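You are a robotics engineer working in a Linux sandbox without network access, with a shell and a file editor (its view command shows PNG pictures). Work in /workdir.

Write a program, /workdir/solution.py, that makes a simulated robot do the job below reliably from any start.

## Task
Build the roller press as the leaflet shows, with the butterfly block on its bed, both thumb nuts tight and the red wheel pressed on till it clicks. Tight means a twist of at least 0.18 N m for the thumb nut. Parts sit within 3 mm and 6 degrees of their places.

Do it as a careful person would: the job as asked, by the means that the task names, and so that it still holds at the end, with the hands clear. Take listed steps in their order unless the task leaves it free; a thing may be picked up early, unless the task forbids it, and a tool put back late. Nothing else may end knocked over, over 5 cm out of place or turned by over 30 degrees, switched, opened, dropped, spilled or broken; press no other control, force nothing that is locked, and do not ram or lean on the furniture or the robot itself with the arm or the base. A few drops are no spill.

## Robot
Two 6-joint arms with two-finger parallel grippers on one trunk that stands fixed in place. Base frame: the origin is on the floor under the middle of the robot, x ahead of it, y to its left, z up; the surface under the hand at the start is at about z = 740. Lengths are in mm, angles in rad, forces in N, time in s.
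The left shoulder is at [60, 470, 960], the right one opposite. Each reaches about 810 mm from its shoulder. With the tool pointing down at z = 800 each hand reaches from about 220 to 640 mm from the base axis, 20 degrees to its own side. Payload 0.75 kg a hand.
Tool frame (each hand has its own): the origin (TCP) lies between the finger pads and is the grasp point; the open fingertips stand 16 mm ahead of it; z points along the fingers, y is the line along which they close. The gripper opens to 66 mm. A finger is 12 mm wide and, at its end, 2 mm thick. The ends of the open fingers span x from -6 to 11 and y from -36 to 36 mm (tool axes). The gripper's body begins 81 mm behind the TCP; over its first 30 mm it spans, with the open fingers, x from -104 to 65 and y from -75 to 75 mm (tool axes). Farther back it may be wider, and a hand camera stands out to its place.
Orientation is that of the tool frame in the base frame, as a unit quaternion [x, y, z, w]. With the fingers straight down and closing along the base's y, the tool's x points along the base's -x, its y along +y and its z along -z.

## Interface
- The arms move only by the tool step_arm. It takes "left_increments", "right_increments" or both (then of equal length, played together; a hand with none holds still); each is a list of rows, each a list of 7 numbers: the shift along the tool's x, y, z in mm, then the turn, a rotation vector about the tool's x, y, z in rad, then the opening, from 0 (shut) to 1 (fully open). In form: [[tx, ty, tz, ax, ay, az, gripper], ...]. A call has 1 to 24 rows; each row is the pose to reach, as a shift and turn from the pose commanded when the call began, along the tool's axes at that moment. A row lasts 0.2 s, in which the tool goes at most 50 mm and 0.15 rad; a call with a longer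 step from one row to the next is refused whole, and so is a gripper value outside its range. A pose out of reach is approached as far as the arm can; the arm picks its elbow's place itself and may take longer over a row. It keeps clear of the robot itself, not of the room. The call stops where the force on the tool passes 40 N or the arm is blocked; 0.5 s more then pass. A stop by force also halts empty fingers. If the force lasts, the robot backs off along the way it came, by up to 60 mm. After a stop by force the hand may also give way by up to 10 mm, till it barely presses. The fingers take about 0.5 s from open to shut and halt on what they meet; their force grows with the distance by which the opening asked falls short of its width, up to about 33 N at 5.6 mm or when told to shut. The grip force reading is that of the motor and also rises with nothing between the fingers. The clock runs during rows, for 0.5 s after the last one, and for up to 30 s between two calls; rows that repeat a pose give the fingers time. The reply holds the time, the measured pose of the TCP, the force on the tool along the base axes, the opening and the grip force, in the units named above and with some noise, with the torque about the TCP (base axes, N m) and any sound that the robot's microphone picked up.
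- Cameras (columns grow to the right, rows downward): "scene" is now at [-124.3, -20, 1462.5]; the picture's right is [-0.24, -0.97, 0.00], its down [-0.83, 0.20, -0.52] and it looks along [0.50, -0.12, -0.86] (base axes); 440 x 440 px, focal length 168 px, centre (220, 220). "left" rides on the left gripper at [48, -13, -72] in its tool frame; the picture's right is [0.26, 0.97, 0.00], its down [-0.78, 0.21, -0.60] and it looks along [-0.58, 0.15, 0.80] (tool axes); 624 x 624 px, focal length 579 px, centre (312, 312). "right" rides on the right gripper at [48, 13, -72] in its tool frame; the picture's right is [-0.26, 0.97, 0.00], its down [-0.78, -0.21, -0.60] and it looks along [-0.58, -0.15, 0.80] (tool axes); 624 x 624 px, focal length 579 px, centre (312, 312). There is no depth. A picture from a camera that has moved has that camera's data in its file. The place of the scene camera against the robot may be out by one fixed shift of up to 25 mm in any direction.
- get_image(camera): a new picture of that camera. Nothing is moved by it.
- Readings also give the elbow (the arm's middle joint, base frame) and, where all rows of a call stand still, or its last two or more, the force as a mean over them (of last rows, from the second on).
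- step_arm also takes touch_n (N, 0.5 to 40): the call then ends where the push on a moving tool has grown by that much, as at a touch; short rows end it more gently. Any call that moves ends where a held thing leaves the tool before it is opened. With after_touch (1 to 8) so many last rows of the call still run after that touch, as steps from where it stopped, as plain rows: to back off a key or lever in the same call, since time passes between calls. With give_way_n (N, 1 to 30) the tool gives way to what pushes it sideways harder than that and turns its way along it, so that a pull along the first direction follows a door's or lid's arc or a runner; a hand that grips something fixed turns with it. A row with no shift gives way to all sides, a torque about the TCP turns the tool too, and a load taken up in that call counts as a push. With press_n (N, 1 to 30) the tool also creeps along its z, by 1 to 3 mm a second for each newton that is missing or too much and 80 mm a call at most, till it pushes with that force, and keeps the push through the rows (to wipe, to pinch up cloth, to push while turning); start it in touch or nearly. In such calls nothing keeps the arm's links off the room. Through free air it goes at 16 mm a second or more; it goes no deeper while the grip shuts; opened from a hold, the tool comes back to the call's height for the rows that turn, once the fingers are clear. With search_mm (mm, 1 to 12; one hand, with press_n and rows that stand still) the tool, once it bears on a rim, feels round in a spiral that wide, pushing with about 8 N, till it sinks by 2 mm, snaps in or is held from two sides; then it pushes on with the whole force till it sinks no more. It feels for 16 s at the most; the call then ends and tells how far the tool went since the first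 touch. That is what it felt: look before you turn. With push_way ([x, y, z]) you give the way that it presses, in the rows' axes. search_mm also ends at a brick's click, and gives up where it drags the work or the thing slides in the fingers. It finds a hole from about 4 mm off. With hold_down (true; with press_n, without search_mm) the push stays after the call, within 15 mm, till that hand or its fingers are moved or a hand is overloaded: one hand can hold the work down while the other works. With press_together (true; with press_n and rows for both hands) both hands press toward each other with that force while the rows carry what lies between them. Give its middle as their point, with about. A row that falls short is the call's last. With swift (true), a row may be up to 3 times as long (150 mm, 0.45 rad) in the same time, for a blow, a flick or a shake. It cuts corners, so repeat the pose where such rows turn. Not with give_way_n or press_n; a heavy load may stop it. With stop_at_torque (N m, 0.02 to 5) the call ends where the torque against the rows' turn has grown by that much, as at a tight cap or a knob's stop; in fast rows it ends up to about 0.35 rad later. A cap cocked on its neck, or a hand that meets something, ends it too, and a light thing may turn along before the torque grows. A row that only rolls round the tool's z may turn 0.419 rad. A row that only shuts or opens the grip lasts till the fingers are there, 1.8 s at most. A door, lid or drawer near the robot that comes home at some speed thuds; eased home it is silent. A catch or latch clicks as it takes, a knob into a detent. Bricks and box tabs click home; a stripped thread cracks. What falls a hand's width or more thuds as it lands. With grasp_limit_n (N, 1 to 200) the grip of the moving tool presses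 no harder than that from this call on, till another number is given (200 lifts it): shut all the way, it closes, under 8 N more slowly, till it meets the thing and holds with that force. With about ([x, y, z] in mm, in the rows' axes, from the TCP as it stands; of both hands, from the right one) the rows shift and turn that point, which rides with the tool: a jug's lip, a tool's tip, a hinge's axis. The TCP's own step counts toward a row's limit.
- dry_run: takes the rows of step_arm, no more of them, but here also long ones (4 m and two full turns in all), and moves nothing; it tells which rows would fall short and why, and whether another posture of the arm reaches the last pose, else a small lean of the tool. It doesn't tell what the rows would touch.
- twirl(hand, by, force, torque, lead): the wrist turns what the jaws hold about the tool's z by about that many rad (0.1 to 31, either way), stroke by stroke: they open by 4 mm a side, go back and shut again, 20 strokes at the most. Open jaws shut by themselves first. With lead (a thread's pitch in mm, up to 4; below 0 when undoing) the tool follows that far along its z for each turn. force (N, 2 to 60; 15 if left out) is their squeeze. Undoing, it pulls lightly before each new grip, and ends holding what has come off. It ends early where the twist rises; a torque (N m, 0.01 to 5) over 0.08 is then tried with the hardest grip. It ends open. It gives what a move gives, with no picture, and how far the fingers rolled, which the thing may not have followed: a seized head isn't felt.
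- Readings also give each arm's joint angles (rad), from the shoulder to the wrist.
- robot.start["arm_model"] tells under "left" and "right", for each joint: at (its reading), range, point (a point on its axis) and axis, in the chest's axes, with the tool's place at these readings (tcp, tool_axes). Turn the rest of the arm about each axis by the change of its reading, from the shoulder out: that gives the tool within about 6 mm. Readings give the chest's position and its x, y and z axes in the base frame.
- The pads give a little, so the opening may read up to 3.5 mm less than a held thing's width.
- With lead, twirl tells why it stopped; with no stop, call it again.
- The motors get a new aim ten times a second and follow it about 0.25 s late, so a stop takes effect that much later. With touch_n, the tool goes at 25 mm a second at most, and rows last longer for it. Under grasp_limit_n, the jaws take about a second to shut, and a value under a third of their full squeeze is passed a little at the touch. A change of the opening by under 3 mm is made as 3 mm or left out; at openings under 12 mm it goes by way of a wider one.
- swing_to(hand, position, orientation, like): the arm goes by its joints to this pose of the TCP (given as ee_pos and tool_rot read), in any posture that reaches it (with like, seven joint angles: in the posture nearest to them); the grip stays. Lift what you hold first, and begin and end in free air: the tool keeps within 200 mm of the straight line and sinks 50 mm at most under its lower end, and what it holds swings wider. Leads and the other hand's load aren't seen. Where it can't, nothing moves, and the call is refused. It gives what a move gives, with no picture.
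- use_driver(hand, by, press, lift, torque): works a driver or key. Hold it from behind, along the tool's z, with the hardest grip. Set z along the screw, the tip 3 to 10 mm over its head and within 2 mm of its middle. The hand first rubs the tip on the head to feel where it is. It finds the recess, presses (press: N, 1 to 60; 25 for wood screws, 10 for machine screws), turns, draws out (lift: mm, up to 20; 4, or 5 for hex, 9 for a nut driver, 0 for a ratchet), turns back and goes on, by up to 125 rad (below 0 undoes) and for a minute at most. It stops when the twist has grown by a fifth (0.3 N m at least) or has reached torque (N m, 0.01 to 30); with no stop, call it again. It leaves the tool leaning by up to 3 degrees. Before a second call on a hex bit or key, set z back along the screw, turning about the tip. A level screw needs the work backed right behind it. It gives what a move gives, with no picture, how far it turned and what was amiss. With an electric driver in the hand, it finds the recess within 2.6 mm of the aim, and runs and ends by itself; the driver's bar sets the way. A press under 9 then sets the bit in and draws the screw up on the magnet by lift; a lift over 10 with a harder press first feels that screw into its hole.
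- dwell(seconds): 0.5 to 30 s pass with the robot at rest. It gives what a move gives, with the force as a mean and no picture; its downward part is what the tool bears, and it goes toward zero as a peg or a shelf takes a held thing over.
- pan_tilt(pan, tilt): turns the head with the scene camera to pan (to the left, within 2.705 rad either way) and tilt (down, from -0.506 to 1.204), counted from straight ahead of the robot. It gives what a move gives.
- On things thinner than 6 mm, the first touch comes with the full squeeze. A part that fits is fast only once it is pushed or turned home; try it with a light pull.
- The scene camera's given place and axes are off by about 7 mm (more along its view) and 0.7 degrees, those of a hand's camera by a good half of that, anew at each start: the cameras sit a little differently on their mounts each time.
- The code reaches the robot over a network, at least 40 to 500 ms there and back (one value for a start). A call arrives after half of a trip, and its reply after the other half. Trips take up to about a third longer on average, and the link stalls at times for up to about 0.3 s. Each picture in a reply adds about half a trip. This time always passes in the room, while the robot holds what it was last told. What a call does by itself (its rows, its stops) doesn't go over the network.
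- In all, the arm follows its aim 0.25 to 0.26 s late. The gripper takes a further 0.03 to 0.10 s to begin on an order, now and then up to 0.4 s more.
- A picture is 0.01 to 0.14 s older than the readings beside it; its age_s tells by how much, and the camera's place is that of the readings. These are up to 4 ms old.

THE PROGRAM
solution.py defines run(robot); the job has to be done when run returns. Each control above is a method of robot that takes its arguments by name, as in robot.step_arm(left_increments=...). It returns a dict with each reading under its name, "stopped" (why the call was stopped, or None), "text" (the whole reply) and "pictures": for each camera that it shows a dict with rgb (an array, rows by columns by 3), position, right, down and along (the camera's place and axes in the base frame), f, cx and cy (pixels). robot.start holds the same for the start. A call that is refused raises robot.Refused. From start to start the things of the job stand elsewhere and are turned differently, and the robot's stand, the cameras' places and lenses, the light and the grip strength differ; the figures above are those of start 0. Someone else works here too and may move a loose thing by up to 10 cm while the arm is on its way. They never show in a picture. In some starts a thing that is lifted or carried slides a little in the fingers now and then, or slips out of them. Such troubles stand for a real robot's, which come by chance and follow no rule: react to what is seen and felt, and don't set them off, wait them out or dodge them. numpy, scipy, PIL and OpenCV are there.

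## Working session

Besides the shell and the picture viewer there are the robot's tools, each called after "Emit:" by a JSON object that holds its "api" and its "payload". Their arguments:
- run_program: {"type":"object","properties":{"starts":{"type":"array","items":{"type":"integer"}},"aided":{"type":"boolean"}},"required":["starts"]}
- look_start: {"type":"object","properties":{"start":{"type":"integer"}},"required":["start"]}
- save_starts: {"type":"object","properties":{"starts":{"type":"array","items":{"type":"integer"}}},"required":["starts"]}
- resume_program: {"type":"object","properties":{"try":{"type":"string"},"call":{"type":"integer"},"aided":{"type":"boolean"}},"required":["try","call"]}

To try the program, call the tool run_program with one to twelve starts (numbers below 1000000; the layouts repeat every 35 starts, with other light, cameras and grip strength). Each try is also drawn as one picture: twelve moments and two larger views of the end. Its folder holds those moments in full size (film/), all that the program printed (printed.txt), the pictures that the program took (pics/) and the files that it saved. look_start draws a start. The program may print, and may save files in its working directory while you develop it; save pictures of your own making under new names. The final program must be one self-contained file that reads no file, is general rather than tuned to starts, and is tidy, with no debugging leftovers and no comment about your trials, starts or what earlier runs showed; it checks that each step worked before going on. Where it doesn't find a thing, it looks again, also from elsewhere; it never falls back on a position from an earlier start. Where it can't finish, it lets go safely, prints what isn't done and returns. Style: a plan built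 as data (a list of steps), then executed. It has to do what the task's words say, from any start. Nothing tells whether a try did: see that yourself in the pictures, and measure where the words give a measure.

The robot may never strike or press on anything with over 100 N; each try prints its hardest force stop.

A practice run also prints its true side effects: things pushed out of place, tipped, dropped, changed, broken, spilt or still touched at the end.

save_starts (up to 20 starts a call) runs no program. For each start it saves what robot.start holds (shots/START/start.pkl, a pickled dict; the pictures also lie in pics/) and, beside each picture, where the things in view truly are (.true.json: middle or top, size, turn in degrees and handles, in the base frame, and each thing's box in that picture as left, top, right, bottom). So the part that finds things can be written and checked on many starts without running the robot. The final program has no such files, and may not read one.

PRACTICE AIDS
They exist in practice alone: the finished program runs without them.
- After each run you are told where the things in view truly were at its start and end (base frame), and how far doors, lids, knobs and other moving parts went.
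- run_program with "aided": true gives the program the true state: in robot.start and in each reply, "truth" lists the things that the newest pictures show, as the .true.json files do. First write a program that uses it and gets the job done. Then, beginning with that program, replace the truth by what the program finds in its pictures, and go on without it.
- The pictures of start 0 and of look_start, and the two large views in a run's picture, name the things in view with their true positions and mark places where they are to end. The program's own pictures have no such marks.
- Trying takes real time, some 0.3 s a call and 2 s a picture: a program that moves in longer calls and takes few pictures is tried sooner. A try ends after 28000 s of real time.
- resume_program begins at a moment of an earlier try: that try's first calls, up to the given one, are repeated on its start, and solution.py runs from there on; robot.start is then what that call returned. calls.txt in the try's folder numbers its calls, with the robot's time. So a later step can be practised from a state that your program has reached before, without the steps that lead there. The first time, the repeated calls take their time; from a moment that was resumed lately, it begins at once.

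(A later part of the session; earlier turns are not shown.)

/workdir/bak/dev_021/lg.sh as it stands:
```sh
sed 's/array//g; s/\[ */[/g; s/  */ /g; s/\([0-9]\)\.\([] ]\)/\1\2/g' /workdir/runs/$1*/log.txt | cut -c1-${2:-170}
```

```bash
cd /workdir/dev; cat world.py
```

```text
from sight import *
from arm import *

TABLE = 740.0
FINGER = Solid(finger_pieces(), 2.5)
PALMS = {"left": Solid(palm_pieces(-1)), "right": Solid(palm_pieces(1)), "either": Solid(palm_pieces(-1, 1))}
FOREARM = Solid([prism(circle(38, n=8), 2, -20, 320)])
UPPER_ARM = Solid([np.vstack([box(-30, 30, -45, 45, 0, 10), box(-30, 90, -45, 45, 290, 335)])])


def hand_solids(tool, opening, name="either"):
    side = pose((0, opening / 2, 0))
    return [(FINGER, tool @ side), (FINGER, tool @ np.diag([1.0, -1, 1, 1]) @ side), (PALMS[name], tool)]


def arm_solids(arm, q=None):
    frames = arm.frames(arm.q if q is None else q)
    return hand_solids(frames[-1] @ arm.slack.value, arm.width, arm.name) + [(FOREARM, frames[2]), (UPPER_ARM, frames[1])]


def upright_cov(T, mm, degrees):
    """A doubt given along the room's axes, in the axes of the pose T."""
    A = adjoint(pose(R=T[:3, :3].T))
    return A @ np.diag(spread(mm, degrees) ** 2) @ A.T


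def grip_cov(T, mm, degrees):
    """A doubt given about the fingers' pads, in the axes of a thing that has the pose T in the hand."""
    A = adjoint(inv(T) @ PAD)
    return A @ np.diag(spread(mm, degrees) ** 2) @ A.T


class Thing:
    """A thing whose pose is known relative to what carries it: the table, a hand or the base."""

    def __init__(self, kind, belief, T, cov):
        self.kind, self.shape, self.belief = kind, kind.shape, belief
        self.carrier, self.place = None, belief.add(T, cov)
        self.credit, self.way_out = 0.0, np.array(UP)
        self.width = self.opening = OPEN

    def pose(self):
        return self.place.value if self.carrier is None else self.carrier.pose() @ self.place.value

    def middle(self):
        return apply(self.pose(), self.shape.middle)

    def doubt(self):
        J = np.zeros((6, len(self.belief.cov))) if self.carrier is None else self.carrier.doubt()
        J[:, self.place.at] += adjoint(self.pose())
        return J

    def relative(self, frame):
        """How this thing moves against another thing or a hand with each unknown, in its own axes."""
        return adjoint(inv(self.pose())) @ (self.doubt() - (0 if frame is None else frame.doubt()))

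    def hand_to(self, carrier):
        T = self.pose()
        self.belief.rebase(self.place, self.relative(carrier))
        self.carrier, self.place.value = carrier, T if carrier is None else inv(carrier.pose()) @ T

    def turn(self, twin):
        """Counts the thing as turned in a way that leaves it looking the same."""
        J = np.zeros((6, len(self.belief.cov)))
        J[:, self.place.at] = adjoint(inv(twin))
        self.belief.rebase(self.place, J)
        self.place.value = self.place.value @ twin

    def unsettle(self, mm, degrees):
        self.belief.loosen(self.place, upright_cov(self.pose(), mm, degrees))

    def slide(self, mm, degrees):
        """Adds doubt as to how a thing sits between the fingers."""
        self.belief.loosen(self.place, grip_cov(self.place.value, (mm, 0.4, mm), (0.6, degrees, 0.6)))

    def pin(self, frame, local, sigma):
        """Takes in that the thing has this pose in the frame, give or take sigma along its own axes."""
        error = untwist(inv(self.pose()) @ (local if frame is None else frame.pose() @ local))
        self.belief.impose(self.relative(frame), error, sigma)

    def lay_flat(self):
        T = self.pose()
        level = pose((*T[:2, 3], TABLE + 2 * (self.kind is BASE)), rot("z", yaw_of(T)))
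        self.pin(None, level, spread((1e3, 1e3, 0.3), (0.05, 0.05, 1e3)))


class World:
    """The things on the table, as the pictures show them."""

    def __init__(self, belief, arms):
        self.belief, self.arms, self.things = belief, arms, []
        self.missed, self.stands, self.snags = {}, [], []

    def of(self, kind):
        """The things of a kind, the best attested first."""
        return sorted((thing for thing in self.things if thing.kind is kind), key=lambda thing: -thing.credit)[:kind.count]

    def real(self):
        return [thing for thing in self.things if thing in self.of(thing.kind)]

    def picture(self, data, eye):
        back, covers = inv(eye.camera()), []
        for arm in self.arms:
            J = adjoint(inv(arm.tool())) @ (arm.doubt() - eye.camera_doubt(eye.q))
            unsure = min(np.sqrt(np.trace((J @ self.belief.cov @ J.T)[:3, :3])), 10)
            covers += [(solid, back @ T, 0.5 + unsure) for solid, T in arm_solids(arm)[:2 if arm is eye else 5]]
        return Picture(data, eye, covers)

    def blockers(self, picture, but=None):
        back = inv(picture.pose())
        others = [thing for thing in self.real() if thing is not but and thing.kind is not BOARD and thing.credit > 0.3]
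        return picture.covers + [(thing.shape, back @ thing.pose(), 0.15) for thing in others]

    def sight_doubt(self, picture, thing):
        J = adjoint(inv(thing.pose())) @ (thing.doubt() - picture.eye.camera_doubt(picture.q))
        return J, J @ self.belief.cov @ J.T

    def fit(self, picture, thing, more=0):
        cov = self.sight_doubt(picture, thing)[1] + 3 * self.floor(picture, thing) + more
        known = thing.carrier is not None or thing.credit > 1
        return picture.fit(thing.shape, inv(picture.pose()) @ thing.pose(), cov, self.blockers(picture, thing), known=known)

    def learn(self, picture, thing, fit):
        J = self.sight_doubt(picture, thing)[0]
        trusted = thing.kind is BASE or thing.credit > 0.55 and not thing.kind.fixed
        self.belief.measure(J, fit.pull, fit.information, self.floor(picture, thing), None if trusted else thing.place)

    def floor(self, picture, thing):
        """How finely a pose can be told from a picture at best."""
        ray = apply(inv(thing.pose()), picture.pose()[:3, 3]) - thing.shape.middle
        mm = 0.25 * np.linalg.norm(ray) / picture.f + 2 * thing.kind.fixed
        cov = np.diag(spread(mm, 0.05 + 30 * mm / thing.shape.radius) ** 2)
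        cov[:3, :3] += np.outer(ray, ray) * max(0.15 / thing.shape.radius, 0.005 * (thing.kind is not BASE)) ** 2
        A = adjoint(pose(thing.shape.middle))
        return A @ cov @ A.T

    def match(self, picture, thing):
        """Fits a thing to a picture, also where it has shifted, and learns from the fit if it is a good one."""
        fit = self.fit(picture, thing)
        if fit and fit.share > 0.3 and (fit.quality < 0.65 or fit.surprise > 25):
            if thing.carrier is picture.eye:
                fit = self.fit_slid(picture, thing, fit) or fit
            elif thing.carrier not in self.arms:
                fit = self.fit_shoved(picture, thing, fit) or fit
        if fit and thing.kind is BASE and thing.credit > 1 and fit.share > 0.25 and fit.edges < 0.3:
            self.retrieve(picture, thing)
        elif fit and fit.good:
            self.learn(picture, thing, fit)
        return fit

    def fit_shoved(self, picture, thing, fit):
        """A clearly better fit, if there is one, of a thing that may have been shoved a little."""
        wide = self.fit(picture, thing, upright_cov(thing.pose(), 6, 4))
        if wide is None or wide.verdict < max(fit.verdict + 0.12, 0.15):
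            return None
        thing.unsettle(6, 4)
        return wide

    def retrieve(self, picture, base):
        """Seeks the base round about where it was, after it has been pushed far."""
        C, before = picture.pose(), base.pose()
        ray = apply(inv(C) @ before, BASE.patch)
        for fit in contenders(picture, BASE, [ray / ray[2]], picture.covers):
            if fit.edges > 0.5 and (C @ fit.T)[:3, 0] @ before[:3, 0] > 0:
                self.settle(picture, base, fit)
                base.lay_flat()
                base.credit = 2
                return

    def fit_slid(self, picture, thing, fit):
        """A clearly better fit, if there is one, of a thing that may have swung or slid between the fingers."""
        tool, hold, blockers = thing.carrier.tool(), thing.place.value, self.blockers(picture, thing)
        hand, cov = inv(picture.pose()) @ tool, self.sight_doubt(picture, thing)[1] + self.floor(picture, thing)
        guesses = [shifted(hold, -by * tool[2, :3] * (1, 0, 1)) for by in (0, 5, 10, 15)]
        guesses += [PAD @ pose(R=rot("y", angle)) @ inv(PAD) @ hold for angle in (-40, -25, -12, 12, 25, 40)]
        fits = [picture.fit(thing.shape, hand @ T, cov + grip_cov(T, (3, 0.5, 3), (0.5, 5, 0.5)), blockers, known=True) for T in guesses]
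        best = max(filter(None, fits), key=lambda fit: fit.quality * min(fit.share, 0.5), default=None)
        if best is None or best.quality < max(0.48, fit.verdict + 0.52):
            return None
        change = untwist(inv(hand @ PAD) @ best.T @ inv(hold) @ PAD) * (1, 0, 1, 0, 1, 0)
        thing.place.value = PAD @ twist(change) @ inv(PAD) @ hold
        thing.slide(2, 3)
        return self.fit(picture, thing)

    def match_fingers(self, picture):
        """Learns from the hand's own fingertips how its camera sits. False if they are not made out."""
        arm, floor = picture.eye, np.diag(spread(0.15, 0.2) ** 2)
        tips = Shape(mirrored([finger_pieces()[0] + (0, arm.width / 2, 0)], 1), ["black"], step=1)
        J = adjoint(inv(arm.tool())) @ (arm.doubt() - arm.camera_doubt(arm.q))
        cov, T = J @ self.belief.cov @ J.T + floor, inv(arm.lens.value)
        fits = [picture.fit(tips, T, cov, [], shifted(T, by)) for by in [(0, 0, 0), *4 * np.eye(3), *-4 * np.eye(3)]]
        fit = max(filter(None, fits), key=lambda fit: fit.edges, default=None)
        if fit is None or fit.edges < 0.6:
            return False
        self.belief.measure(J, fit.pull, fit.information, floor)
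        return True

    def examine(self, picture, thing):
        """Fits a loose thing, and tries whether it lies in another way than was thought."""
        fit = self.match(picture, thing)
        doubtful = fit and fit.share > 0.6 and fit.quality < (0.7 if thing.kind.rocks else 0.4)
        if doubtful and thing.credit <= 1 and not thing.kind.fixed:
            fit = self.challenge(picture, thing, fit)
        if fit and fit.good and thing.kind is WHEEL:
            self.find_hole(picture, thing)
        return fit

    def find_hole(self, picture, wheel):
        """Tells the wheel's two faces apart by the dark hole in one of them."""
        T = inv(picture.pose()) @ wheel.pose()
        facing = unit(inv(T)[:3, 3])[0]
        rings = apply(T, flat(np.vstack([circle(1.8, n=8), circle(9, n=8)]), 0, 9 * np.sign(facing)))
        if abs(facing) > 0.25 and picture.shows(rings, self.blockers(picture, wheel)).all():
            x, y = picture.pixels(rings).round().astype(int).T
            inner, outer = np.median(picture.rgb[y, x, 0].reshape(2, 8), axis=1)
            if (inner < 0.8 * outer) != (facing < 0):
                wheel.turn(pose(R=rot("z", 180)))

    def review(self, picture):
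        """Checks the loose things against a picture and forgets those that have gone."""
        for thing in sorted(self.things, key=lambda thing: -thing.credit * thing.shape.radius):
            if thing.carrier is None:
                fit = self.examine(picture, thing)
                if fit and fit.share > 0.35 and thing.credit <= 1:
                    thing.credit = min(thing.credit + fit.share * fit.verdict, 1)
                if thing.credit < 0:
                    self.forget(thing)
                elif any(other.credit >= thing.credit for other in self.rivals(thing.kind, thing.pose()) if other is not thing):
                    self.things.remove(thing)

    def rivals(self, kind, T):
        return [thing for thing in self.things if thing.kind.fixed == kind.fixed and clash(thing, kind, T)]

    def forget(self, thing):
        self.things.remove(thing)
        self.missed[thing.kind] = np.append(thing.middle()[:2], TABLE)

    def middle(self):
        """The middle of the work area, between the two boards."""
        marks = [board.middle()[:2] - (0, np.copysign(280, board.middle()[1])) for board in self.of(BOARD)]
        marks = marks or [base.middle()[:2] for base in self.of(BASE)] or [self.arms[0].shoulder[:2, 3] * (1, 0) + (400, 0)]
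        return np.mean(marks, axis=0)

    def on_table(self, point):
        behind = [apply(inv(leaflet.pose()), point) for leaflet in self.of(LEAFLET)]
        return 200 < point[0] < 950 and abs(point[1]) < 750 and not any(x > -10 and abs(y) < 220 for x, y, _ in behind)

    def search(self, picture, kind, tries=8):
        """Looks all over a picture for things of a kind that are not known yet."""
        C, blockers = picture.pose(), self.blockers(picture)

        def wanted(ray):
            point = meets(C, ray, kind.height)
            return self.on_table(point) and picture.shows(apply(inv(C), [point]), [(solid, T, 2) for solid, T, _ in blockers])[0]

        reach = np.linalg.norm(meets(C, np.array([0, 0, 1]), kind.height) - C[:3, 3])
        rays = itertools.islice(picture.blobs(kind.paint, kind.girth * picture.f / reach, wanted), tries)
        for fit in contenders(picture, kind, rays, blockers):
            if fit.share > 0.45 and fit.quality > 0.5 and self.on_table(apply(C @ fit.T, kind.shape.middle)):
                self.adopt(picture, kind, fit)

    def challenge(self, picture, thing, fit):
        """Tries whether a loose thing lies in quite another way than was thought; gives the better fit."""
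        ray = apply(inv(picture.pose()) @ thing.pose(), thing.kind.patch)
        for rival in contenders(picture, thing.kind, [ray / ray[2]], self.blockers(picture, thing))[:1]:
            unlike = min(shape_gap(thing.shape, rival.T @ twin, fit.T) for twin in thing.kind.twins) > 0.22
            if unlike and rival.quality > max(fit.quality + 0.05, 0.5):
                self.settle(picture, thing, rival)
                return rival
        return fit

    def settle(self, picture, thing, fit):
        """Forgets where a thing was, and takes it to rest on the table as the fit has it."""
        T = picture.pose() @ fit.T
        rest = shifted(T, (0, 0, TABLE + thing.kind.rise(T) - apply(T, thing.shape.middle)[2]))
        thing.carrier, thing.place.value = None, rest
        self.belief.loosen(thing.place, upright_cov(T, (60, 60, 5), 20), keep=0)
        fit.pull = fit.information @ untwist(inv(rest) @ T)
        thing.credit = 0.0
        self.learn(picture, thing, fit)
        thing.credit = fit.share * fit.verdict
        if thing.kind is BOARD:
            thing.lay_flat()

    def adopt(self, picture, kind, fit):
        """Takes a find for a thing, unless a better one fills that space."""
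        T, credit = picture.pose() @ fit.T, fit.share * fit.verdict
        rivals = self.rivals(kind, T)
        if any(thing.credit >= credit for thing in rivals):
            return
        thing = Thing(kind, self.belief, T, np.zeros(6))
        self.settle(picture, thing, fit)
        self.things = [other for other in self.things if other not in rivals] + [thing]
        if kind is WHEEL:
            self.find_hole(picture, thing)


def meets(camera, ray, height):
    """Where a camera's ray comes down to a height over the table."""
    way = camera[:3, :3] @ ray
    return camera[:3, 3] + way * (TABLE + height - camera[2, 3]) / min(way[2], -0.05)


def contenders(picture, kind, rays, blockers):
    """The fits of a kind that rests on the table near these rays, the best first."""
    C, shape, guesses, fits = picture.pose(), kind.shape, [], []
    for ray in rays:
        patches = [apply(T, kind.patch) for T in kind.stances]
        poses = inv(C) @ [shifted(T, meets(C, ray, patch[2]) - patch) for T, patch in zip(kind.stances, patches)]
        guesses += picture.scan(shape, poses, [1 if T[2, 2] > 0.8 else 0.85 for T in kind.stances])
    guesses = [T for score, T in sorted(guesses, key=lambda guess: -guess[0])[:4 + 3 * kind.count] if score > 0.12]
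    guesses += [T @ pose(R=rot("z", 180)) for T in guesses[:2] if not (kind.same_turned or kind.fixed or kind is NUT)]
    for T in guesses:
        middle = apply(T, shape.middle)
        T = shifted(C @ T, meets(C, middle, kind.rise(C @ T)) - apply(C, middle))
        cov = upright_cov(T, 4 + shape.radius / 25, (8, 8, 8) if kind.rocks else (2.5, 2.5, 6))
        fits.append(picture.fit(shape, inv(C) @ T, cov, blockers))
    return sorted(filter(None, fits), key=lambda fit: -fit.share * fit.verdict)


def clash(thing, kind, T):
    """Whether a thing of this kind at T would stand in much the same place as the thing."""
    A = inv(thing.pose()) @ T
    if kind.fixed:
        return kind is thing.kind and np.linalg.norm(A[:2, 3]) < 260
    inside = [(a.distance(apply(M, b.spots)) < 2).mean() for a, b, M in ((thing.shape, kind.shape, A), (kind.shape, thing.shape, inv(A)))]
    return max(inside) > 0.25
```

```bash
cd /workdir/dev; cat reach.py
```

```text
from world import *

SLAB = Solid([box(-400, 1400, -1200, 1200, TABLE - 200, TABLE)], 2000)
ROBOT_PLATE = Solid([box(-400, 188, -900, 900, 600, 850)], 25)
SHELF = Solid([box(0, 500, 0, 600, -100, 310)], 25)
SWEEP = Solid([prism(circle(115, n=12), 2, -160, -75)], 25)
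HAND_OUTLINE = np.insert(np.vstack([*finger_pieces(), *palm_pieces(-1, 1)]), 3, 1, axis=1)
BACK_OFF = 45.0
HOVER = 14.0


class Room:
    """A set of obstacles, and the tool poses among them that have led to trouble."""

    def __init__(self, obstacles, snags=()):
        self.snags = snags
        self.obstacles = [(solid, T, inv(T)) for solid, T in obstacles]
        self.backs = np.array([back for _, _, back in self.obstacles])
        self.low, self.high = np.array([(solid.low, solid.high) for solid, _ in obstacles]).transpose(1, 0, 2)

    def gap(self, movers, limit):
        """How near the movers come to an obstacle, or limit if that is less."""
        for solid, T in movers:
            middle = (self.backs @ T @ np.append(solid.middle, 1))[:, :3]
            apart = np.linalg.norm(middle - middle.clip(self.low, self.high), axis=1) - solid.radius
            for k in np.flatnonzero(apart < limit):
                other, _, back = self.obstacles[k]
                M = back @ T
                limit = other.nearest(apply(M, solid.probes), limit)
                limit = solid.nearest(apply(inv(M), other.probes), limit)
                if limit <= 0:
                    return 0.0
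        return limit


def obstacles(world, *but):
    """The table, the robot's own plate, the shelf to the left of the table, and the things."""
    furniture = [(SLAB, np.eye(4)), (ROBOT_PLATE, np.eye(4)), (SHELF, pose((*world.middle() + (35, 465), TABLE)))]
    return furniture + [(thing.shape, thing.pose()) for thing in world.real() if thing not in but]


def room_in(world, *but, also=()):
    return Room(obstacles(world, *but) + list(also), world.snags)


def strain(q):
    """How awkward postures are: stretched out, near a joint's end, or out of reach (inf)."""
    stretched = np.maximum(0.95 - q[..., 2], 0) / 0.25
    cramped = np.maximum(0.25 - np.minimum(q - LOWEST, HIGHEST - q), 0) / 0.12
    return np.where(q[..., 2] > 0.42, stretched ** 2 + (cramped ** 2).sum(-1), np.inf)


class Grasp:
    """Where the tool is in a thing's frame while it holds it."""

    def __init__(self, T, width, cost=0.0):
        self.T, self.width, self.cost = T, width, cost


@functools.cache
def grasps(kind):
    """The grasps of a kind in which nothing but the pads touch it."""
    leans = [0] if kind is NUT else range(-140, 141, 10) if kind in (BEARING, PRESSER) else range(-70, 71, 10)
    itself, found = Room([(kind.shape, np.eye(4))]), []
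    for (across, width, point, cost), flip, lean in itertools.product(kind.pinches, (0, 180), leans):
        dip = 5 * (abs(np.sin(np.radians(lean))) + np.cos(np.radians(lean)) - 1)
        R = rot("z", 90 * (1 - across) + flip) @ DOWN @ rot("y", lean)
        T = pose(np.add(point, (0, 0, dip)), R) @ pose(-PAD[:3, 3] * (kind is not NUT, 1, 1))
        if all(itself.gap(hand_solids(T @ pose((0, 0, -back)), width + 6), 2) >= 2 for back in (0, 15, 30, 45)):
            found.append(Grasp(T, width, cost + (lean / 35) ** 2 + 2.5 * (0.6 + T[0, 2]) * (kind is WHEEL)))
    return found


class Berth:
    """A place at which a thing is taken up or put down, with the ways in which a hand can do so.

    The thing moves along way over the length of travel; the open hand moves along its fingers."""

    def __init__(self, kind, T, way, travel, room, spare, only=None):
        self.kind, self.T, self.room, self.spare, self.grasps = kind, T, room, spare, only or grasps(kind)
        self.way, self.travel = np.array(way, float), travel
        self.options = [(grasp, T @ twin @ grasp.T) for grasp in self.grasps for twin in kind.twins]
        self.index = np.repeat(np.arange(len(self.grasps)), len(kind.twins))
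        self.tools = np.array([tool for _, tool in self.options])
        self.stations = np.stack([self.tools @ pose((0, 0, -BACK_OFF)), self.tools, shifted(self.tools, self.way * travel)], 1)
        self.crowding = np.where(self.tools[:, 2, 2] < -0.25, np.nan, np.inf)
        self.chosen, self.shunned = {}, np.zeros(len(self.options))
        for snag in room.snags:
            self.shunned += 3 * (np.linalg.norm((self.tools - snag)[:, :3] / (0.6, 0.6, 0.6, 40), axis=(1, 2)) < 1)

    def serving(self, only):
        """The same berth for these grasps."""
        return self if only is self.grasps else Berth(self.kind, self.T, self.way, self.travel, self.room, self.spare, only)

    def twin(self, k):
        return self.kind.twins[k % len(self.kind.twins)]

    def opening(self, k):
        return min(self.options[k][0].width + self.spare, OPEN)

    def tightness(self, k):
        """The cost of the hand's coming close to other things with option k."""
        if np.isnan(self.crowding[k]):
            grasp, tool = self.options[k]
            sweep = [(tool @ pose((0, 0, -back)), self.opening(k)) for back in np.linspace(0, BACK_OFF, 4)]
            sweep += [(shifted(tool, self.way * up), grasp.width) for up in np.arange(self.travel, 0, -15)]
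            gap = 6.0
            for T, opening in sweep:
                gap = gap and self.room.gap(hand_solids(T, opening), gap)
            self.crowding[k] = ((6 - gap) / 3) ** 2 if gap > 0.9 else np.inf
        return self.crowding[k]

    def strains(self, arm, frames=np.eye(4), wanted=True):
        """The arm's strain for each option that is wanted, with the berth put into each of the frames."""
        live = np.flatnonzero((self.crowding != np.inf) & wanted)
        tools = frames[..., None, None, :, :] @ self.stations[live]
        q = arm.joints(tools, rough=True)
        costs = np.full(frames.shape[:-2] + (len(self.options),), np.inf)
        x, z = np.moveaxis(tools[..., 1:, [0, 2], :] @ HAND_OUTLINE.T, -2, 0)
        steady = (abs(q - q[..., 1:2, :]).max((-1, -2)) < 1) & ((x > ROBOT_PLATE.high[0]) | (z > ROBOT_PLATE.high[2])).all((-1, -2))
        costs[..., live] = np.where(steady, strain(q) @ (0.2, 0.4, 0.4) + self.shunned[live], np.inf)
        return costs

    def best(self, arm):
        """For each grasp, the cheapest option and its cost."""
        if arm not in self.chosen:
            costs = self.strains(arm).reshape(-1, len(self.kind.twins))
            for g, row in enumerate(costs):
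                least = np.inf
                for k in np.argsort(row):
                    row[k] = row[k] + self.tightness(g * len(row) + k) if row[k] < least - 0.3 else np.inf
                    least = min(least, row[k])
            self.chosen[arm] = np.arange(len(costs)) * costs.shape[1] + costs.argmin(1), costs.min(1)
        return self.chosen[arm]

    def costs_in(self, arms, frames, given):
        """The least cost in each of the frames, over the arms and over the grasps that have a cost given."""
        costs = []
        for arm, prior in zip(arms, given):
            prior = (prior + np.array([grasp.cost for grasp in self.grasps]))[self.index]
            own = [self.tightness(k) if cost < prior.min() + 4 else np.inf for k, cost in enumerate(prior)] + prior
            costs.append((self.strains(arm, frames, own < own.min() + 4) + own).min(1))
        return np.min(costs, axis=0)

    def costs(self, arms):
        return [self.best(arm)[1] for arm in arms]


class Anywhere(Berth):
    """Stands in for a berth that is yet to be chosen, and so counts as within easy reach."""

    def strains(self, arm):
        return np.where(self.crowding == np.inf, np.inf, 0)


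class Hold:
    """Stands in for the berth of a thing that is in a hand already: only the grasp that it is held by will do."""

    def __init__(self, thing):
        self.arm, self.grasps = thing.carrier, [Grasp(inv(thing.place.value), thing.carrier.width + 0.8)]

    def best(self, arm):
        return [0], np.array([0 if arm is self.arm else np.inf])

    def costs(self, arms):
        return [self.best(arm)[1] for arm in arms]


class Carry:
    """The easiest way for one of the arms to take a thing from one berth to another in one grip."""

    def __init__(self, thing, pick, place, arms):
        self.thing, self.pick, self.place = thing, pick, place.serving(pick.grasps)
        costs = np.add(pick.costs(arms), self.place.costs(arms)) + [grasp.cost for grasp in pick.grasps]
        a, g = np.unravel_index(costs.argmin(), costs.shape)
        self.cost, self.arm = costs[a, g], arms[a]
        self.taking, self.putting = pick.best(self.arm)[0][g], self.place.best(self.arm)[0][g]


def movers(arm, q, held):
    """The parts of an arm that may meet something, with what it holds."""
    solids = arm_solids(arm, q)[:4]
    return solids + [(thing.shape, solids[2][1] @ thing.place.value) for thing in held]


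def route(arm, goal, room, held, margin=18.0):
    """A clear way to the goal, as three paths of joint angles: up and out, across, and in. None if there is none."""

    @functools.cache
    def clear(a, b, need):
        count = int(abs(np.subtract(b, a)) @ (600, 600, 450, 200, 250, 120) / 25) + 2
        stations = np.random.default_rng(0).permutation(np.linspace(a, b, count))
        return all(room.gap(movers(arm, q, held), need) >= need for q in stations)

    def open_path(path, need):
        return all(clear(tuple(a), tuple(b), need) for a, b in zip(path, path[1:]))

    def ways_out(q):
        T, gap = arm.tool(q), room.gap(movers(arm, q, held), margin)
        home = unit((arm.shoulder - T)[:3, 3] * (1, 1, 0))
        ways = [np.array([q])]
        for lean in (np.zeros(3), 0.55 * home, 0.7 * unit(T[:3, 3] * (-1, -1, 0)), -T[:3, 2] / max(-T[2, 2], 0.5) * (1, 1, 0)):
            way = [q, *arm.joints(np.array([shifted(T, up * (lean + UP)) for up in range(30, 181, 30)]))]
            for n in range(1, len(way)):
                if not (abs(way[n] - way[n - 1]).max() < 0.5 and open_path(way[n - 1:n + 1], 0.6 * gap - 0.5)):
                    break
                ways.append(np.array(way[:n + 1]))
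        return ways

    legs = [(out, np.array([out[-1], *over, back[-1]]), back[::-1]) for out, back, over
            in itertools.product(ways_out(arm.q), ways_out(goal), ([], [parked(arm)]))]
    legs.sort(key=lambda paths: np.linalg.norm(np.diff(np.vstack(paths), axis=0)[:, :3], axis=1).sum())
    for need in (margin, margin / 2, margin / 4):
        for paths in legs:
            if all(clear(end, end, need) for end in map(tuple, paths[1])) and open_path(paths[1], need):
                return [path[1:] for path in paths]
    return None


def parked(arm):
    return arm.joints(pose((290, 0.9 * arm.shoulder[1, 3], 1020), DOWN))


def views(arm, focus, bearings, slopes, distances):
    """The joints and the camera poses at which an arm's camera looks at the focus."""
    ahead = np.degrees(np.arctan2(*(focus - arm.shoulder[:3, 3])[1::-1]))
    turns = Rotation.from_euler("ZY", [(ahead + b, s) for b in bearings for s in slopes], degrees=True).as_matrix()
    cameras = np.array([pose(focus - d * R[:, 0], R[:, [1, 2, 0]]) for R in turns for d in distances])
    q = arm.joints(cameras @ inv(arm.lens.value))
    easy = strain(q) < 3
    return q[easy], cameras[easy]
```

```bash
cd /workdir/dev; cat sight.py
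```

```text
from parts import *
from belief import *


def ramp(x, none, full):
    return np.clip((x - none) / (full - none), 0, 1)


def glare(v):
    return np.maximum(ramp(v, 1.3, 1.5), ramp(v, 1.03, 1.15) * ramp(v / v.max(), 0.8, 0.9))


PAINTS = {
    "green": lambda r, b, v: ramp(r, -0.08, -0.25) * ramp(b, 0.25, 0.1),
    "teal": lambda r, b, v: ramp(r, -0.15, -0.4) * ramp(b, -0.3, -0.15) * ramp(b, 0.45, 0.3),
    "gold": lambda r, b, v: np.maximum(ramp(b, -0.35, -0.6) * ramp(r, 0.8, 0.55), 0.85 * glare(v)),
    "blue": lambda r, b, v: ramp(b, 0.1, 0.25) * ramp(r, -0.05, -0.2),
    "red": lambda r, b, v: ramp(r, 0.35, 0.6),
    "warm": lambda r, b, v: ramp(r - b, 0, 0.15) * ramp(r, -0.2, -0.1),
    "white": lambda r, b, v: ramp(v, 0.25, 0.55) * ramp(abs(r - b - 0.2), 0.6, 0.3) * ramp(r, -0.2, -0.1),
    "paper": lambda r, b, v: ramp(v, 0.6, 1.1) * ramp(abs(r - b - 0.1), 0.35, 0.15),
    "steel": lambda r, b, v: ramp(np.hypot(r, b), 0.5, 0.25),
    "grey": lambda r, b, v: ramp(r - b, 0.24, 0.12) * ramp(v, 0.3, 0.55) * ramp(r, -0.3, -0.15),
    "dark": lambda r, b, v: (0.45 + 0.55 * ramp(v, 0.95, 0.65)) * ramp(v, 1.2, 1) * ramp(np.hypot(r, b), 0.45, 0.25),
    "black": lambda r, b, v: (0.3 * ramp(v, 0.7, 0.45) + 0.7 * ramp(v, 0.95, 0.78)) * ramp(np.hypot(r, b), 0.5, 0.3),
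}


class Picture:
    """One picture, and the fitting of shapes to its edges. Poses here are in the camera's frame."""

    def __init__(self, data, eye, covers):
        self.rgb, self.eye, self.q, self.covers = data["rgb"], eye, eye.q, covers
        self.f, self.centre = data["f"], np.array([data["cx"], data["cy"]]) - 0.5
        self.size = np.array(self.rgb.shape[1::-1])
        self.tones = cv2.GaussianBlur(16 * np.sqrt(self.rgb.astype(np.float32) + 8), (0, 0), 0.7)
        self._maps = {}

    def pose(self):
        return self.eye.camera(self.q)

    def pixels(self, points):
        return points[..., :2] / np.maximum(points[..., 2:], 1) * self.f + self.centre

    def paint(self, name):
        """How well each pixel matches a paint."""
        if name not in self._maps:
            red, green, blue = cv2.GaussianBlur(self.rgb.astype(np.float32) + 6, (0, 0), 1).transpose(2, 0, 1)
            self._maps[name] = PAINTS[name](np.log(red / green), np.log(blue / green), green / np.percentile(green, 70))
        return self._maps[name]

    def slopes(self):
        """How clearly an edge runs across each of eight directions at each pixel."""
        if "slopes" not in self._maps:
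            gx, gy = cv2.Sobel(self.tones, -1, 1, 0) / 8, cv2.Sobel(self.tones, -1, 0, 1) / 8
            xx, xy, yy = (cv2.GaussianBlur((a * b).sum(2), (0, 0), 0.8) for a, b in ((gx, gx), (gx, gy), (gy, gy)))
            total = np.sqrt(xx + yy)
            sharp = np.maximum(total - 0.7 * cv2.GaussianBlur(total, (0, 0), 3) - 0.4, 0)
            clear = sharp / (sharp + 2)
            self._maps["slopes"] = [clear * ((xx * c * c + 2 * xy * c * s + yy * s * s) / (xx + yy + 1e-3)) ** 4
                                    for c, s in circle(1, n=16)[:8].astype(np.float32)]
        return self._maps["slopes"]

    def shows(self, points, blockers):
        """Which points lie within the picture with nothing in front of them."""
        u = self.pixels(points)
        clear = (points[:, 2] > 15) & (u > 3).all(1) & (u < self.size - 4).all(1)
        for solid, T, grow in blockers:
            middle = apply(T, solid.middle)
            along = np.clip(points @ middle / (points * points).sum(1), 0, 1)
            k = np.flatnonzero(clear & (np.linalg.norm(along[:, None] * points - middle, axis=1) < solid.radius + grow))
            if len(k):
                back = inv(T)
                clear[k] = ~solid.hides(back[:3, 3], apply(back, points[k]), grow)
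        return clear

    def edge_lines(self, shape, T, blockers, most=400):
        """For the edge points in view: pixel, normal, weight, and how the pose moves them along the normal."""
        k, outline = shape.edges_from(inv(T)[:3, 3])
        total = len(k)
        keep = np.flatnonzero(self.shows(apply(T, shape.points[k]), blockers))
        share = len(keep) / max(total, 1)
        keep = keep[np.unique(np.linspace(0, len(keep) - 1, min(most, len(keep))).astype(int))]
        k, P = k[keep], apply(T, shape.points[k[keep]])
        u = self.pixels(P)
        t = unit(self.pixels(P + 0.05 * shape.along[k] @ T[:3, :3].T) - u + 1e-12)
        n = np.c_[-t[:, 1], t[:, 0]]
        g = self.f / P[:, 2:] * np.c_[n, -(n * P[:, :2]).sum(1) / P[:, 2]] @ T[:3, :3]
        J = np.c_[g, np.cross(shape.points[k], g)]
        if shape.spin is not None:
            J[:, 3 + shape.spin] = 0
        return u, n, np.where(outline[keep], 1, 0.5), J, share

    def peaks(self, u, n, reach):
        """The sharpest edges that cross each normal within reach: their offsets and how clear they are."""
        s = np.arange(-reach - 3, reach + 3.1, 0.5)
        lines = u[:, None] + s[:, None] * n[:, None]
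        across = []
        for side in (-2, -1, 0, 1, 2):
            at = (lines + side * (n[:, None, ::-1] * (1, -1))).astype(np.float32)
            across.append(cv2.remap(self.tones, at[..., 0], at[..., 1], cv2.INTER_LINEAR, borderMode=cv2.BORDER_REPLICATE))
        change = np.array(across)[:, :, 4:] - np.array(across)[:, :, :-4]
        slope = np.linalg.norm(change.mean(0), axis=2) / 2
        steady = 2 * slope / (np.linalg.norm(change, axis=3).mean(0) + 0.3)
        before, here, after = slope[:, 3:-5], slope[:, 4:-4], slope[:, 5:-3]
        sharp = np.maximum(here - 0.7 * np.minimum(slope[:, :-8], slope[:, 8:]), 0) * steady[:, 4:-4] ** 2
        clear = np.where((here >= before) & (here > after), sharp ** 2 / (sharp ** 2 + 6), 0)
        offset = s[6:-6] + 0.25 * (before - after) / np.minimum(before - 2 * here + after, -1e-6)
        best = np.argsort(-clear, axis=1)[:, :int(2 + reach / 3)]
        clear = np.take_along_axis(clear, best, 1)
        return np.where(clear > 0, np.take_along_axis(offset, best, 1), 0), clear

    def fit(self, shape, start, cov, blockers, guess=None, known=False):
        """The pose near start, within the doubt cov, at which the shape's edges lie best on the picture's.

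        The paint counts for little if it is known what the thing is."""
        stiff, root = inv(cov), np.linalg.cholesky(cov)
        rng = np.random.default_rng(0)
        T = start if guess is None else guess
        for wide in (1, 0.25, 0, 0):
            u, n, weight, J, share = self.edge_lines(shape, T, blockers, 150 if wide else 400)
            if len(u) < 15:
                return None
            home = untwist(inv(T) @ start)
            blur = wide * np.percentile(np.linalg.norm(J @ root, axis=1), 80)
            if wide and blur < 0.6:
                continue
            offset, clear = self.peaks(u, n, min(int(2.5 * blur + 2.5), 60))
            worth = weight[:, None] * clear * min(1, 60 / weight.sum())
            tries = np.zeros((1, 6))
            if wide:
                tries = np.vstack([tries, wide * rng.normal(size=(500, 6)) * rng.uniform(0.3, 1.4, (500, 1)) @ root.T])
            for sigma, keep in zip(np.geomspace(max(blur / 2.5, 0.9), 0.7, 6), (40, 40, 20, 20, 10, 10)):
                miss = offset - (tries @ J.T)[..., None]
                near = worth * np.exp(-0.5 * np.minimum((miss / sigma) ** 2, 50))
                score = near.max(2).sum(1) - 0.25 * ((tries - home) @ stiff * (tries - home)).sum(1)
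                top = np.argsort(-score)[:keep]
                nearest = near[top].argmax(2)[..., None]
                w = np.take_along_axis(near[top], nearest, 2)[..., 0] / (0.7 * sigma) ** 2
                miss = np.take_along_axis(miss[top], nearest, 2)[..., 0]
                information = J.T * w[:, None] @ J
                pull = (w * miss) @ J
                step = np.linalg.solve(information + stiff, (pull + (home - tries[top]) @ stiff)[..., None])[..., 0]
                tries = tries[top] + step
            T = T @ twist(tries[0])
        moved = untwist(inv(start) @ T)
        hit = (clear * np.exp(-0.5 * (offset - J @ tries[0][:, None]) ** 2 / 0.9 ** 2)).max(1)
        overall, across = hit @ weight / weight.sum(), weight * (circle(1, n=12)[:6] @ n.T) ** 4
        edges = np.sqrt(overall * ((across @ hit + 4 * overall) / (across.sum(1) + 4)).min())
        return Fit(T, information[0], pull[0] + information[0] @ (moved - step[0]), edges,
                   max(self.paint_match(shape, T, blockers), 0.7 * known), share, moved @ stiff @ moved)

    def paint_match(self, shape, T, blockers):
        k = shape.spots_from(inv(T)[:3, 3])
        k = k[self.shows(apply(T, shape.spots[k]), blockers)]
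        x, y = self.pixels(apply(T, shape.spots[k])).round().astype(int).T
        shares = [(self.paint(name)[y, x][shape.paint[k] == name]) for name in set(shape.paint[k])]
        weights = [np.sqrt(len(share)) for share in shares]
        return np.average([share.mean() for share in shares], weights=weights) if shares else 0.5

    def scan(self, shape, poses, odds, count=5):
        """Slides the shape over the picture near each pose; gives the best few with their scores."""
        radius = shape.radius * self.f / apply(poses[0], shape.middle)[2]
        cell = max(1, round(2 ** (round(2 * np.log2(radius / 18)) / 2)))
        reach, names = int(0.8 * radius / cell) + 2, sorted(set(shape.paint) - {""})
        maps = self._coarse(cell, names)
        edges, spots = (np.array(k) for k in zip(*(shape.glance(eye) for eye in inv(poses)[:, :3, 3])))
        turned = lambda points: points @ poses[:, :3, :3].transpose(0, 2, 1) + poses[:, None, :3, 3]
        u = self.pixels(turned(shape.points[edges]))
        t = self.pixels(turned(shape.points[edges] + 0.1 * shape.along[edges])) - u
        layer = np.round(np.arctan2(t[..., 0], -t[..., 1]) / (np.pi / 8)).astype(int) % 8
        windows = np.lib.stride_tricks.sliding_window_view(maps, (2 * reach + 1,) * 2, axis=(1, 2))

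        def mean(layers, at):
            x, y = np.moveaxis(np.clip(((at + 0.5) // cell).astype(int) + 48 - reach, 0, windows.shape[1] - 1), -1, 0)
            return sum(windows[layers[:, i], y[:, i], x[:, i]] for i in range(layers.shape[1])) / layers.shape[1]

        paint = mean(8 + np.searchsorted(names, shape.paint[spots]), self.pixels(turned(shape.spots[spots])))
        scores = (mean(layer, u) * paint ** 2).reshape(len(poses), -1) * np.c_[odds]
        found = []
        for i in np.argsort(-scores.max(1))[:40]:
            y, x = np.divmod(scores[i].argmax(), 2 * reach + 1)
            depth = apply(poses[i], shape.middle)[2]
            T = shifted(poses[i], np.array([x - reach, y - reach, 0]) * cell * depth / self.f)
            if len(found) < count and all(shape_gap(shape, T, other) > 0.22 for _, other in found):
                found.append((scores[i].max(), T))
        return found

    def covered(self):
        """Where the robot fills the picture."""
        if "covered" not in self._maps:
            mask = np.zeros(self.rgb.shape[:2], np.uint8)
            for solid, T, _ in self.covers:
                for piece in solid.pieces:
                    points = apply(T, piece)
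                    if (points[:, 2] > 5).all():
                        cv2.fillConvexPoly(mask, cv2.convexHull(self.pixels(points).astype(np.int32)), 1)
            self._maps["covered"] = cv2.dilate(mask, np.ones((9, 9))) > 0
        return self._maps["covered"]

    def _coarse(self, cell, names):
        layers = []
        for name in [*range(8), *names]:
            if (name, cell) not in self._maps:
                painted = isinstance(name, str)
                fine = self.paint(name) if painted else cv2.dilate(self.slopes()[name], np.ones((cell | 1, cell | 1)))
                unseen = 0.6 if painted else 0.15
                fine = np.where(self.covered(), np.float32(unseen), fine)
                small = cv2.resize(fine, None, fx=1 / cell, fy=1 / cell, interpolation=cv2.INTER_AREA)
                self._maps[name, cell] = np.pad(cv2.GaussianBlur(small, (0, 0), 0.8), 48, constant_values=unseen)
            layers.append(self._maps[name, cell])
        return np.array(layers)

    def blobs(self, name, radius, wanted):
        """The middles of patches of a paint, of about this radius in pixels."""
        paint = cv2.resize(self.paint(name) * ~self.covered(), None, fx=0.25, fy=0.25, interpolation=cv2.INTER_AREA)
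        busy = cv2.resize(np.max(self.slopes(), axis=0), paint.shape[::-1], interpolation=cv2.INTER_AREA)
        full = cv2.GaussianBlur(paint, (0, 0), radius / 10)
        heat = full * cv2.GaussianBlur(busy * cv2.dilate(paint, np.ones((3, 3))), (0, 0), radius / 7) * (full > 0.2)
        while heat.max() > 0.004:
            y, x = np.unravel_index(heat.argmax(), heat.shape)
            cv2.circle(heat, (int(x), int(y)), int(radius / 4) + 1, 0, -1)
            ray = np.r_[(np.array([x, y]) * 4 + 1.5 - self.centre) / self.f, 1]
            if wanted(ray):
                yield ray


def shape_gap(shape, A, B):
    """How unlike two poses of a shape are, in radii."""
    step = untwist(inv(A) @ B)
    turn = np.linalg.norm(step[3:])
    if shape.spin is not None:
        turn = np.linalg.norm(A[:3, shape.spin] - B[:3, shape.spin])
    return turn + np.linalg.norm(apply(A, shape.middle) - apply(B, shape.middle)) / shape.radius


class Fit:
    """A pose fitted to a picture: how sure it is, and how well edges and paint bear it out."""

    def __init__(self, T, information, pull, edges, paint, share, surprise):
        self.T, self.information, self.pull = T, information, pull
        self.edges, self.paint, self.share, self.surprise = edges, paint, share, surprise
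        self.quality = edges * min(1, paint / 0.8)
        self.good = self.quality > 0.45 and surprise < 40
        self.verdict = self.quality - 0.4 if surprise < 40 else -0.3
```

```bash
cd /workdir/dev; python3 sum.py 027 7 33 2>&1 | cut -c1-1500; cat lg.sh
```

```text
7 Fr@258
  109:cheek0laa+
  155:cheek1la+
  193:beari2l^ch^cha+
  228:beari3la+
  268:drive4laaa+!333
  334:drive4r
  364:bed5laaaa+
  443:bed6laa+
  494:bed7ra+
  529:butte8rrrr!608
  609:butte8rrrr!694
  695:butte8rrrr!770
  771:butte8rrrr!840 T1418
33 FFF[('bearing', 1), ('bed rest', 1)]r@249
  124:cheek0laaaa+
  183:cheek1laa+
  226:beari2laaaa+
  300:beari3la+
  343:drive4la+(1.3 0.0 0.4)
  378:bed5la+
  419:bed6la+
  470:bed7ra+
  505:butte8rrrr!581
  582:butte8rrrr!650
  651:butte8rrrr!719
  720:butte8rrrr!790 T1135
# lg.sh RUN_startN 'from-pattern' 'to-pattern' [grep -v pattern] [lines]
awk "/$2/{f=1} f{print} f&&/${3:-ZZZZ}/{exit}" /workdir/runs/$1/log.txt | grep -v "${4:-ZZZZ}" | sed "s/; the commanded.*measured one//g; s/\['//; s/'\]//; s/-0\.0\b/0/g; s/ 0\.0/ 0/g; s/  */ /g" | cut -c1-${W:-150} | head -${5:-60}
```

```bash
cd /workdir/dev; W=170 sh lg.sh 027_start7 'STEP 8' 'ZZZ' 'see ' 45; echo; W=170 sh lg.sh 027_start33 'STEP 8' 'ZZZ' 'see ' 30; ls ../runs/027_start7/cp_*; ls ../runs/027_start33/cp_*
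```

```text
[529 892] STEP 8 butterfly block
[529 892] take right butterfly block lean 1 w 42 594.7 -430.2 745.8 0.9 0.6 -59.8
[531 899] exam butterfly block e60 p87 s95 u5 594.3 -430.3 746.0 0.4 0.5 -59.9
[536 907] took 40.8 -0.7 -0.3 -0.9 0.1 -0.6 0.2
[544 926] release 279.0 -160.4 740.2 -0.1 0 0 F -2.8 -4.3 12.6 w 40.8
[549 932] exam butterfly block e63 p88 s100 u0 278.7 -160.4 740.3 0 0.5 -0.3
[549 932] take right butterfly block lean 1 w 42 278.7 -160.4 740.3 0 0.5 -0.3
[551 936] exam butterfly block e63 p88 s100 u5 278.9 -160.6 740.3 0 0.6 -0.2
[556 944] took 40.8 1.2 -0.6 0.3 -0.2 0 0.2
[563 956] release 279.6 -158.2 740.4 0 -0.1 0.7 F -0.5 -1.0 10.7 w 40.8
[568 962] exam butterfly block e58 p86 s100 u0 279.3 -158.4 739.9 -0.1 0.2 0.7
[568 962] take right butterfly block lean 0 w 42 279.3 -158.4 739.9 -0.1 0.2 0.7
[572 969] exam butterfly block e60 p88 s100 u0 279.3 -158.4 740.2 -0.1 0.2 0.8
[577 977] took 40.8 0.8 0.4 1.5 0 0.1 0.4
[584 989] release 279.8 -160.3 740.1 0 0.1 0.2 F -0.4 -1.0 10.9 w 40.8
[589 995] exam butterfly block e62 p88 s100 u0 279.5 -160.4 739.9 0.1 0.3 0.3
[589 995] take right butterfly block lean 0 w 42 279.5 -160.4 739.9 0.1 0.3 0.3
[591 998] exam butterfly block e61 p87 s100 u2 279.5 -160.5 740.0 0.1 0.3 0.3
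[596 1007] took 40.8 1.1 0.1 0.8 -0.2 0.2 0.1
[603 1018] release 280.2 -159.8 740.5 0.1 -0.2 0.3 F -4.2 -5.8 12.6 w 40.8
[608 1024] exam butterfly block e63 p88 s100 u0 280.2 -159.4 739.9 0.2 0.1 0.4
[608 1024] TROUBLE no way to grip the butterfly block
[609 1027] STEP 8 butterfly block
[609 1027] take right butterfly block lean 20 w 42 280.2 -159.4 739.9 0.2 0.1 0.4
[614 1040] exam butterfly block e65 p67 s100 u3 280.0 -159.2 740.0 0.2 0.6 0.3
[618 1046] adv 1.0 -0.3 0.4
[620 1049] took 40.8 -1.6 0.7 -0.3 -0.5 -0.1 1.5
[627 1061] release 279.2 -159.0 741.1 0.4 0 20.3 F -1.8 -3.7 13.6 w 40.8
[632 1067] exam butterfly block e69 p66 s100 u2 278.9 -157.5 739.9 4.1 1.8 21.0
[632 1067] take right butterfly block lean 14 w 42 278.9 -157.5 739.9 4.1 1.8 21.0
[635 1073] exam butterfly block e71 p65 s100 u6 279.2 -157.8 740.3 3.1 1.2 20.9
[639 1080] adv 0.2 -1.1 -0.8
[641 1083] took 40.8 -1.4 -0.3 0.5 -0.3 0.1 1.3
[648 1095] release 279.6 -158.9 740.6 0.2 -0.3 -0.1 F -4.3 -6.2 9.6 w 40.8
[653 1102] exam butterfly block e66 p71 s100 u1 279.3 -158.1 739.7 0.5 2.4 -0.6
[653 1102] take right butterfly block lean 11 w 42 279.3 -158.1 739.7 0.5 2.4 -0.6
[657 1109] exam butterfly block e66 p76 s100 u3 279.4 -158.2 739.8 0.1 2.2 -0.5
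[662 1117] took 40.8 0.3 1.5 -1.4 -0.1 0.1 -0.1
[669 1129] release 280.6 -159.5 740.4 0.1 -0.1 0 F -5.1 -7.1 15.1 w 40.8
[674 1135] exam butterfly block e67 p78 s100 u1 280.8 -159.1 739.8 -1.1 1.8 -0.2
[674 1135] take right butterfly block lean 19 w 42 280.8 -159.1 739.8 -1.1 1.8 -0.2
[677 1141] exam butterfly block e63 p66 s100 u1 280.7 -159.2 739.8 -1.0 2.0 -0.2
[682 1149] took 40.8 -1.3 0 -0.2 -0.1 -0.2 0.2
[689 1161] release 281.1 -158.1 741.3 0.4 -0.5 20.4 F -5.4 -5.9 13.5 w 40.8
[694 1167] exam butterfly block e69 p65 s100 u2 280.7 -156.6 739.9 3.9 1.5 20.6

[505 724] STEP 8 butterfly block
[505 724] take right butterfly block lean 20 w 36 676.8 -419.4 740.4 0 -0.4 40.1
[511 747] exam butterfly block e63 p65 s100 u4 676.3 -419.3 741.1 0 -0.3 39.9
[516 753] took 34.8 0.4 0.6 -0.9 0.1 0.3 0.6
[522 765] release 353.0 -241.8 745.3 0.4 -0.1 99.3 F -2.5 -2.2 13.7 w 34.8
[527 770] exam butterfly block e66 p65 s97 u1 352.9 -241.1 745.2 3.5 -0.4 99.2
[527 770] take right butterfly block lean 7 w 42 352.9 -241.1 745.2 3.5 -0.4 99.2
[531 784] exam butterfly block e62 p86 s100 u7 353.4 -241.4 745.7 1.9 -0.2 99.2
[536 791] took 40.9 -1.7 -0.3 0.2 -0.1 -0.2 -0.2
[542 802] release 352.5 -239.4 746.4 -0.1 0 -0.1 F -5.3 -3.8 12.0 w 40.9
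[547 808] exam butterfly block e65 p87 s100 u0 353.3 -239.3 746.3 -0.7 0 -0.1
[547 808] take right butterfly block lean 1 w 42 353.3 -239.3 746.3 -0.7 0 -0.1
[549 811] exam butterfly block e59 p88 s94 u1 353.3 -239.3 746.3 -0.5 -0.2 -0.2
[554 818] took 40.9 0.6 -0.4 -0.6 0.2 0 0
[559 824] release 353.6 -239.3 746.1 0.1 -0.2 0.5 F 0.4 0.6 8.6 w 40.9
[564 829] exam butterfly block e60 p87 s100 u0 353.8 -239.0 746.1 -0.3 -0.6 0.4
[564 829] take right butterfly block lean 1 w 36 353.8 -239.0 746.1 -0.3 -0.6 0.4
[566 836] exam butterfly block e62 p85 s99 u1 353.9 -239.0 746.1 -0.2 -0.3 0.5
[571 842] took 34.8 -0.8 0.5 -0.2 0.2 -0.2 0.2
[576 849] release 353.9 -240.9 746.5 0 -0.2 0 F -1.1 -1.8 11.5 w 34.8
[581 854] exam butterfly block e63 p85 s94 u0 354.1 -240.7 746.3 -0.2 -0.1 0.2
[581 854] TROUBLE no way to grip the butterfly block
[582 856] STEP 8 butterfly block
[582 856] take right butterfly block lean 0 w 42 354.1 -240.7 746.3 -0.2 -0.1 0.2
[584 862] exam butterfly block e59 p87 s100 u1 354.1 -240.7 746.2 0 0 0.1
[589 869] took 40.9 0 0.1 -0.7 -0.1 -0.1 0.4
[594 875] release 351.5 -241.3 746.0 -0.2 0.2 0.2 F -3.3 -2.8 11.8 w 40.9
[599 880] exam butterfly block e60 p87 s97 u0 351.9 -240.9 746.2 -0.2 -0.3 0.2
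[599 880] take right butterfly block lean 0 w 36 351.9 -240.9 746.2 -0.2 -0.3 0.2
[601 886] exam butterfly block e60 p87 s87 u2 351.7 -240.8 745.9 -0.1 -0.4 0
../runs/027_start7/cp_109.pkl
../runs/027_start7/cp_155.pkl
../runs/027_start7/cp_193.pkl
../runs/027_start7/cp_228.pkl
../runs/027_start7/cp_268.pkl
../runs/027_start7/cp_364.pkl
../runs/027_start7/cp_443.pkl
../runs/027_start7/cp_494.pkl
../runs/027_start7/cp_529.pkl
../runs/027_start33/cp_124.pkl
../runs/027_start33/cp_183.pkl
../runs/027_start33/cp_226.pkl
../runs/027_start33/cp_300.pkl
../runs/027_start33/cp_343.pkl
../runs/027_start33/cp_378.pkl
../runs/027_start33/cp_419.pkl
../runs/027_start33/cp_470.pkl
../runs/027_start33/cp_505.pkl
```

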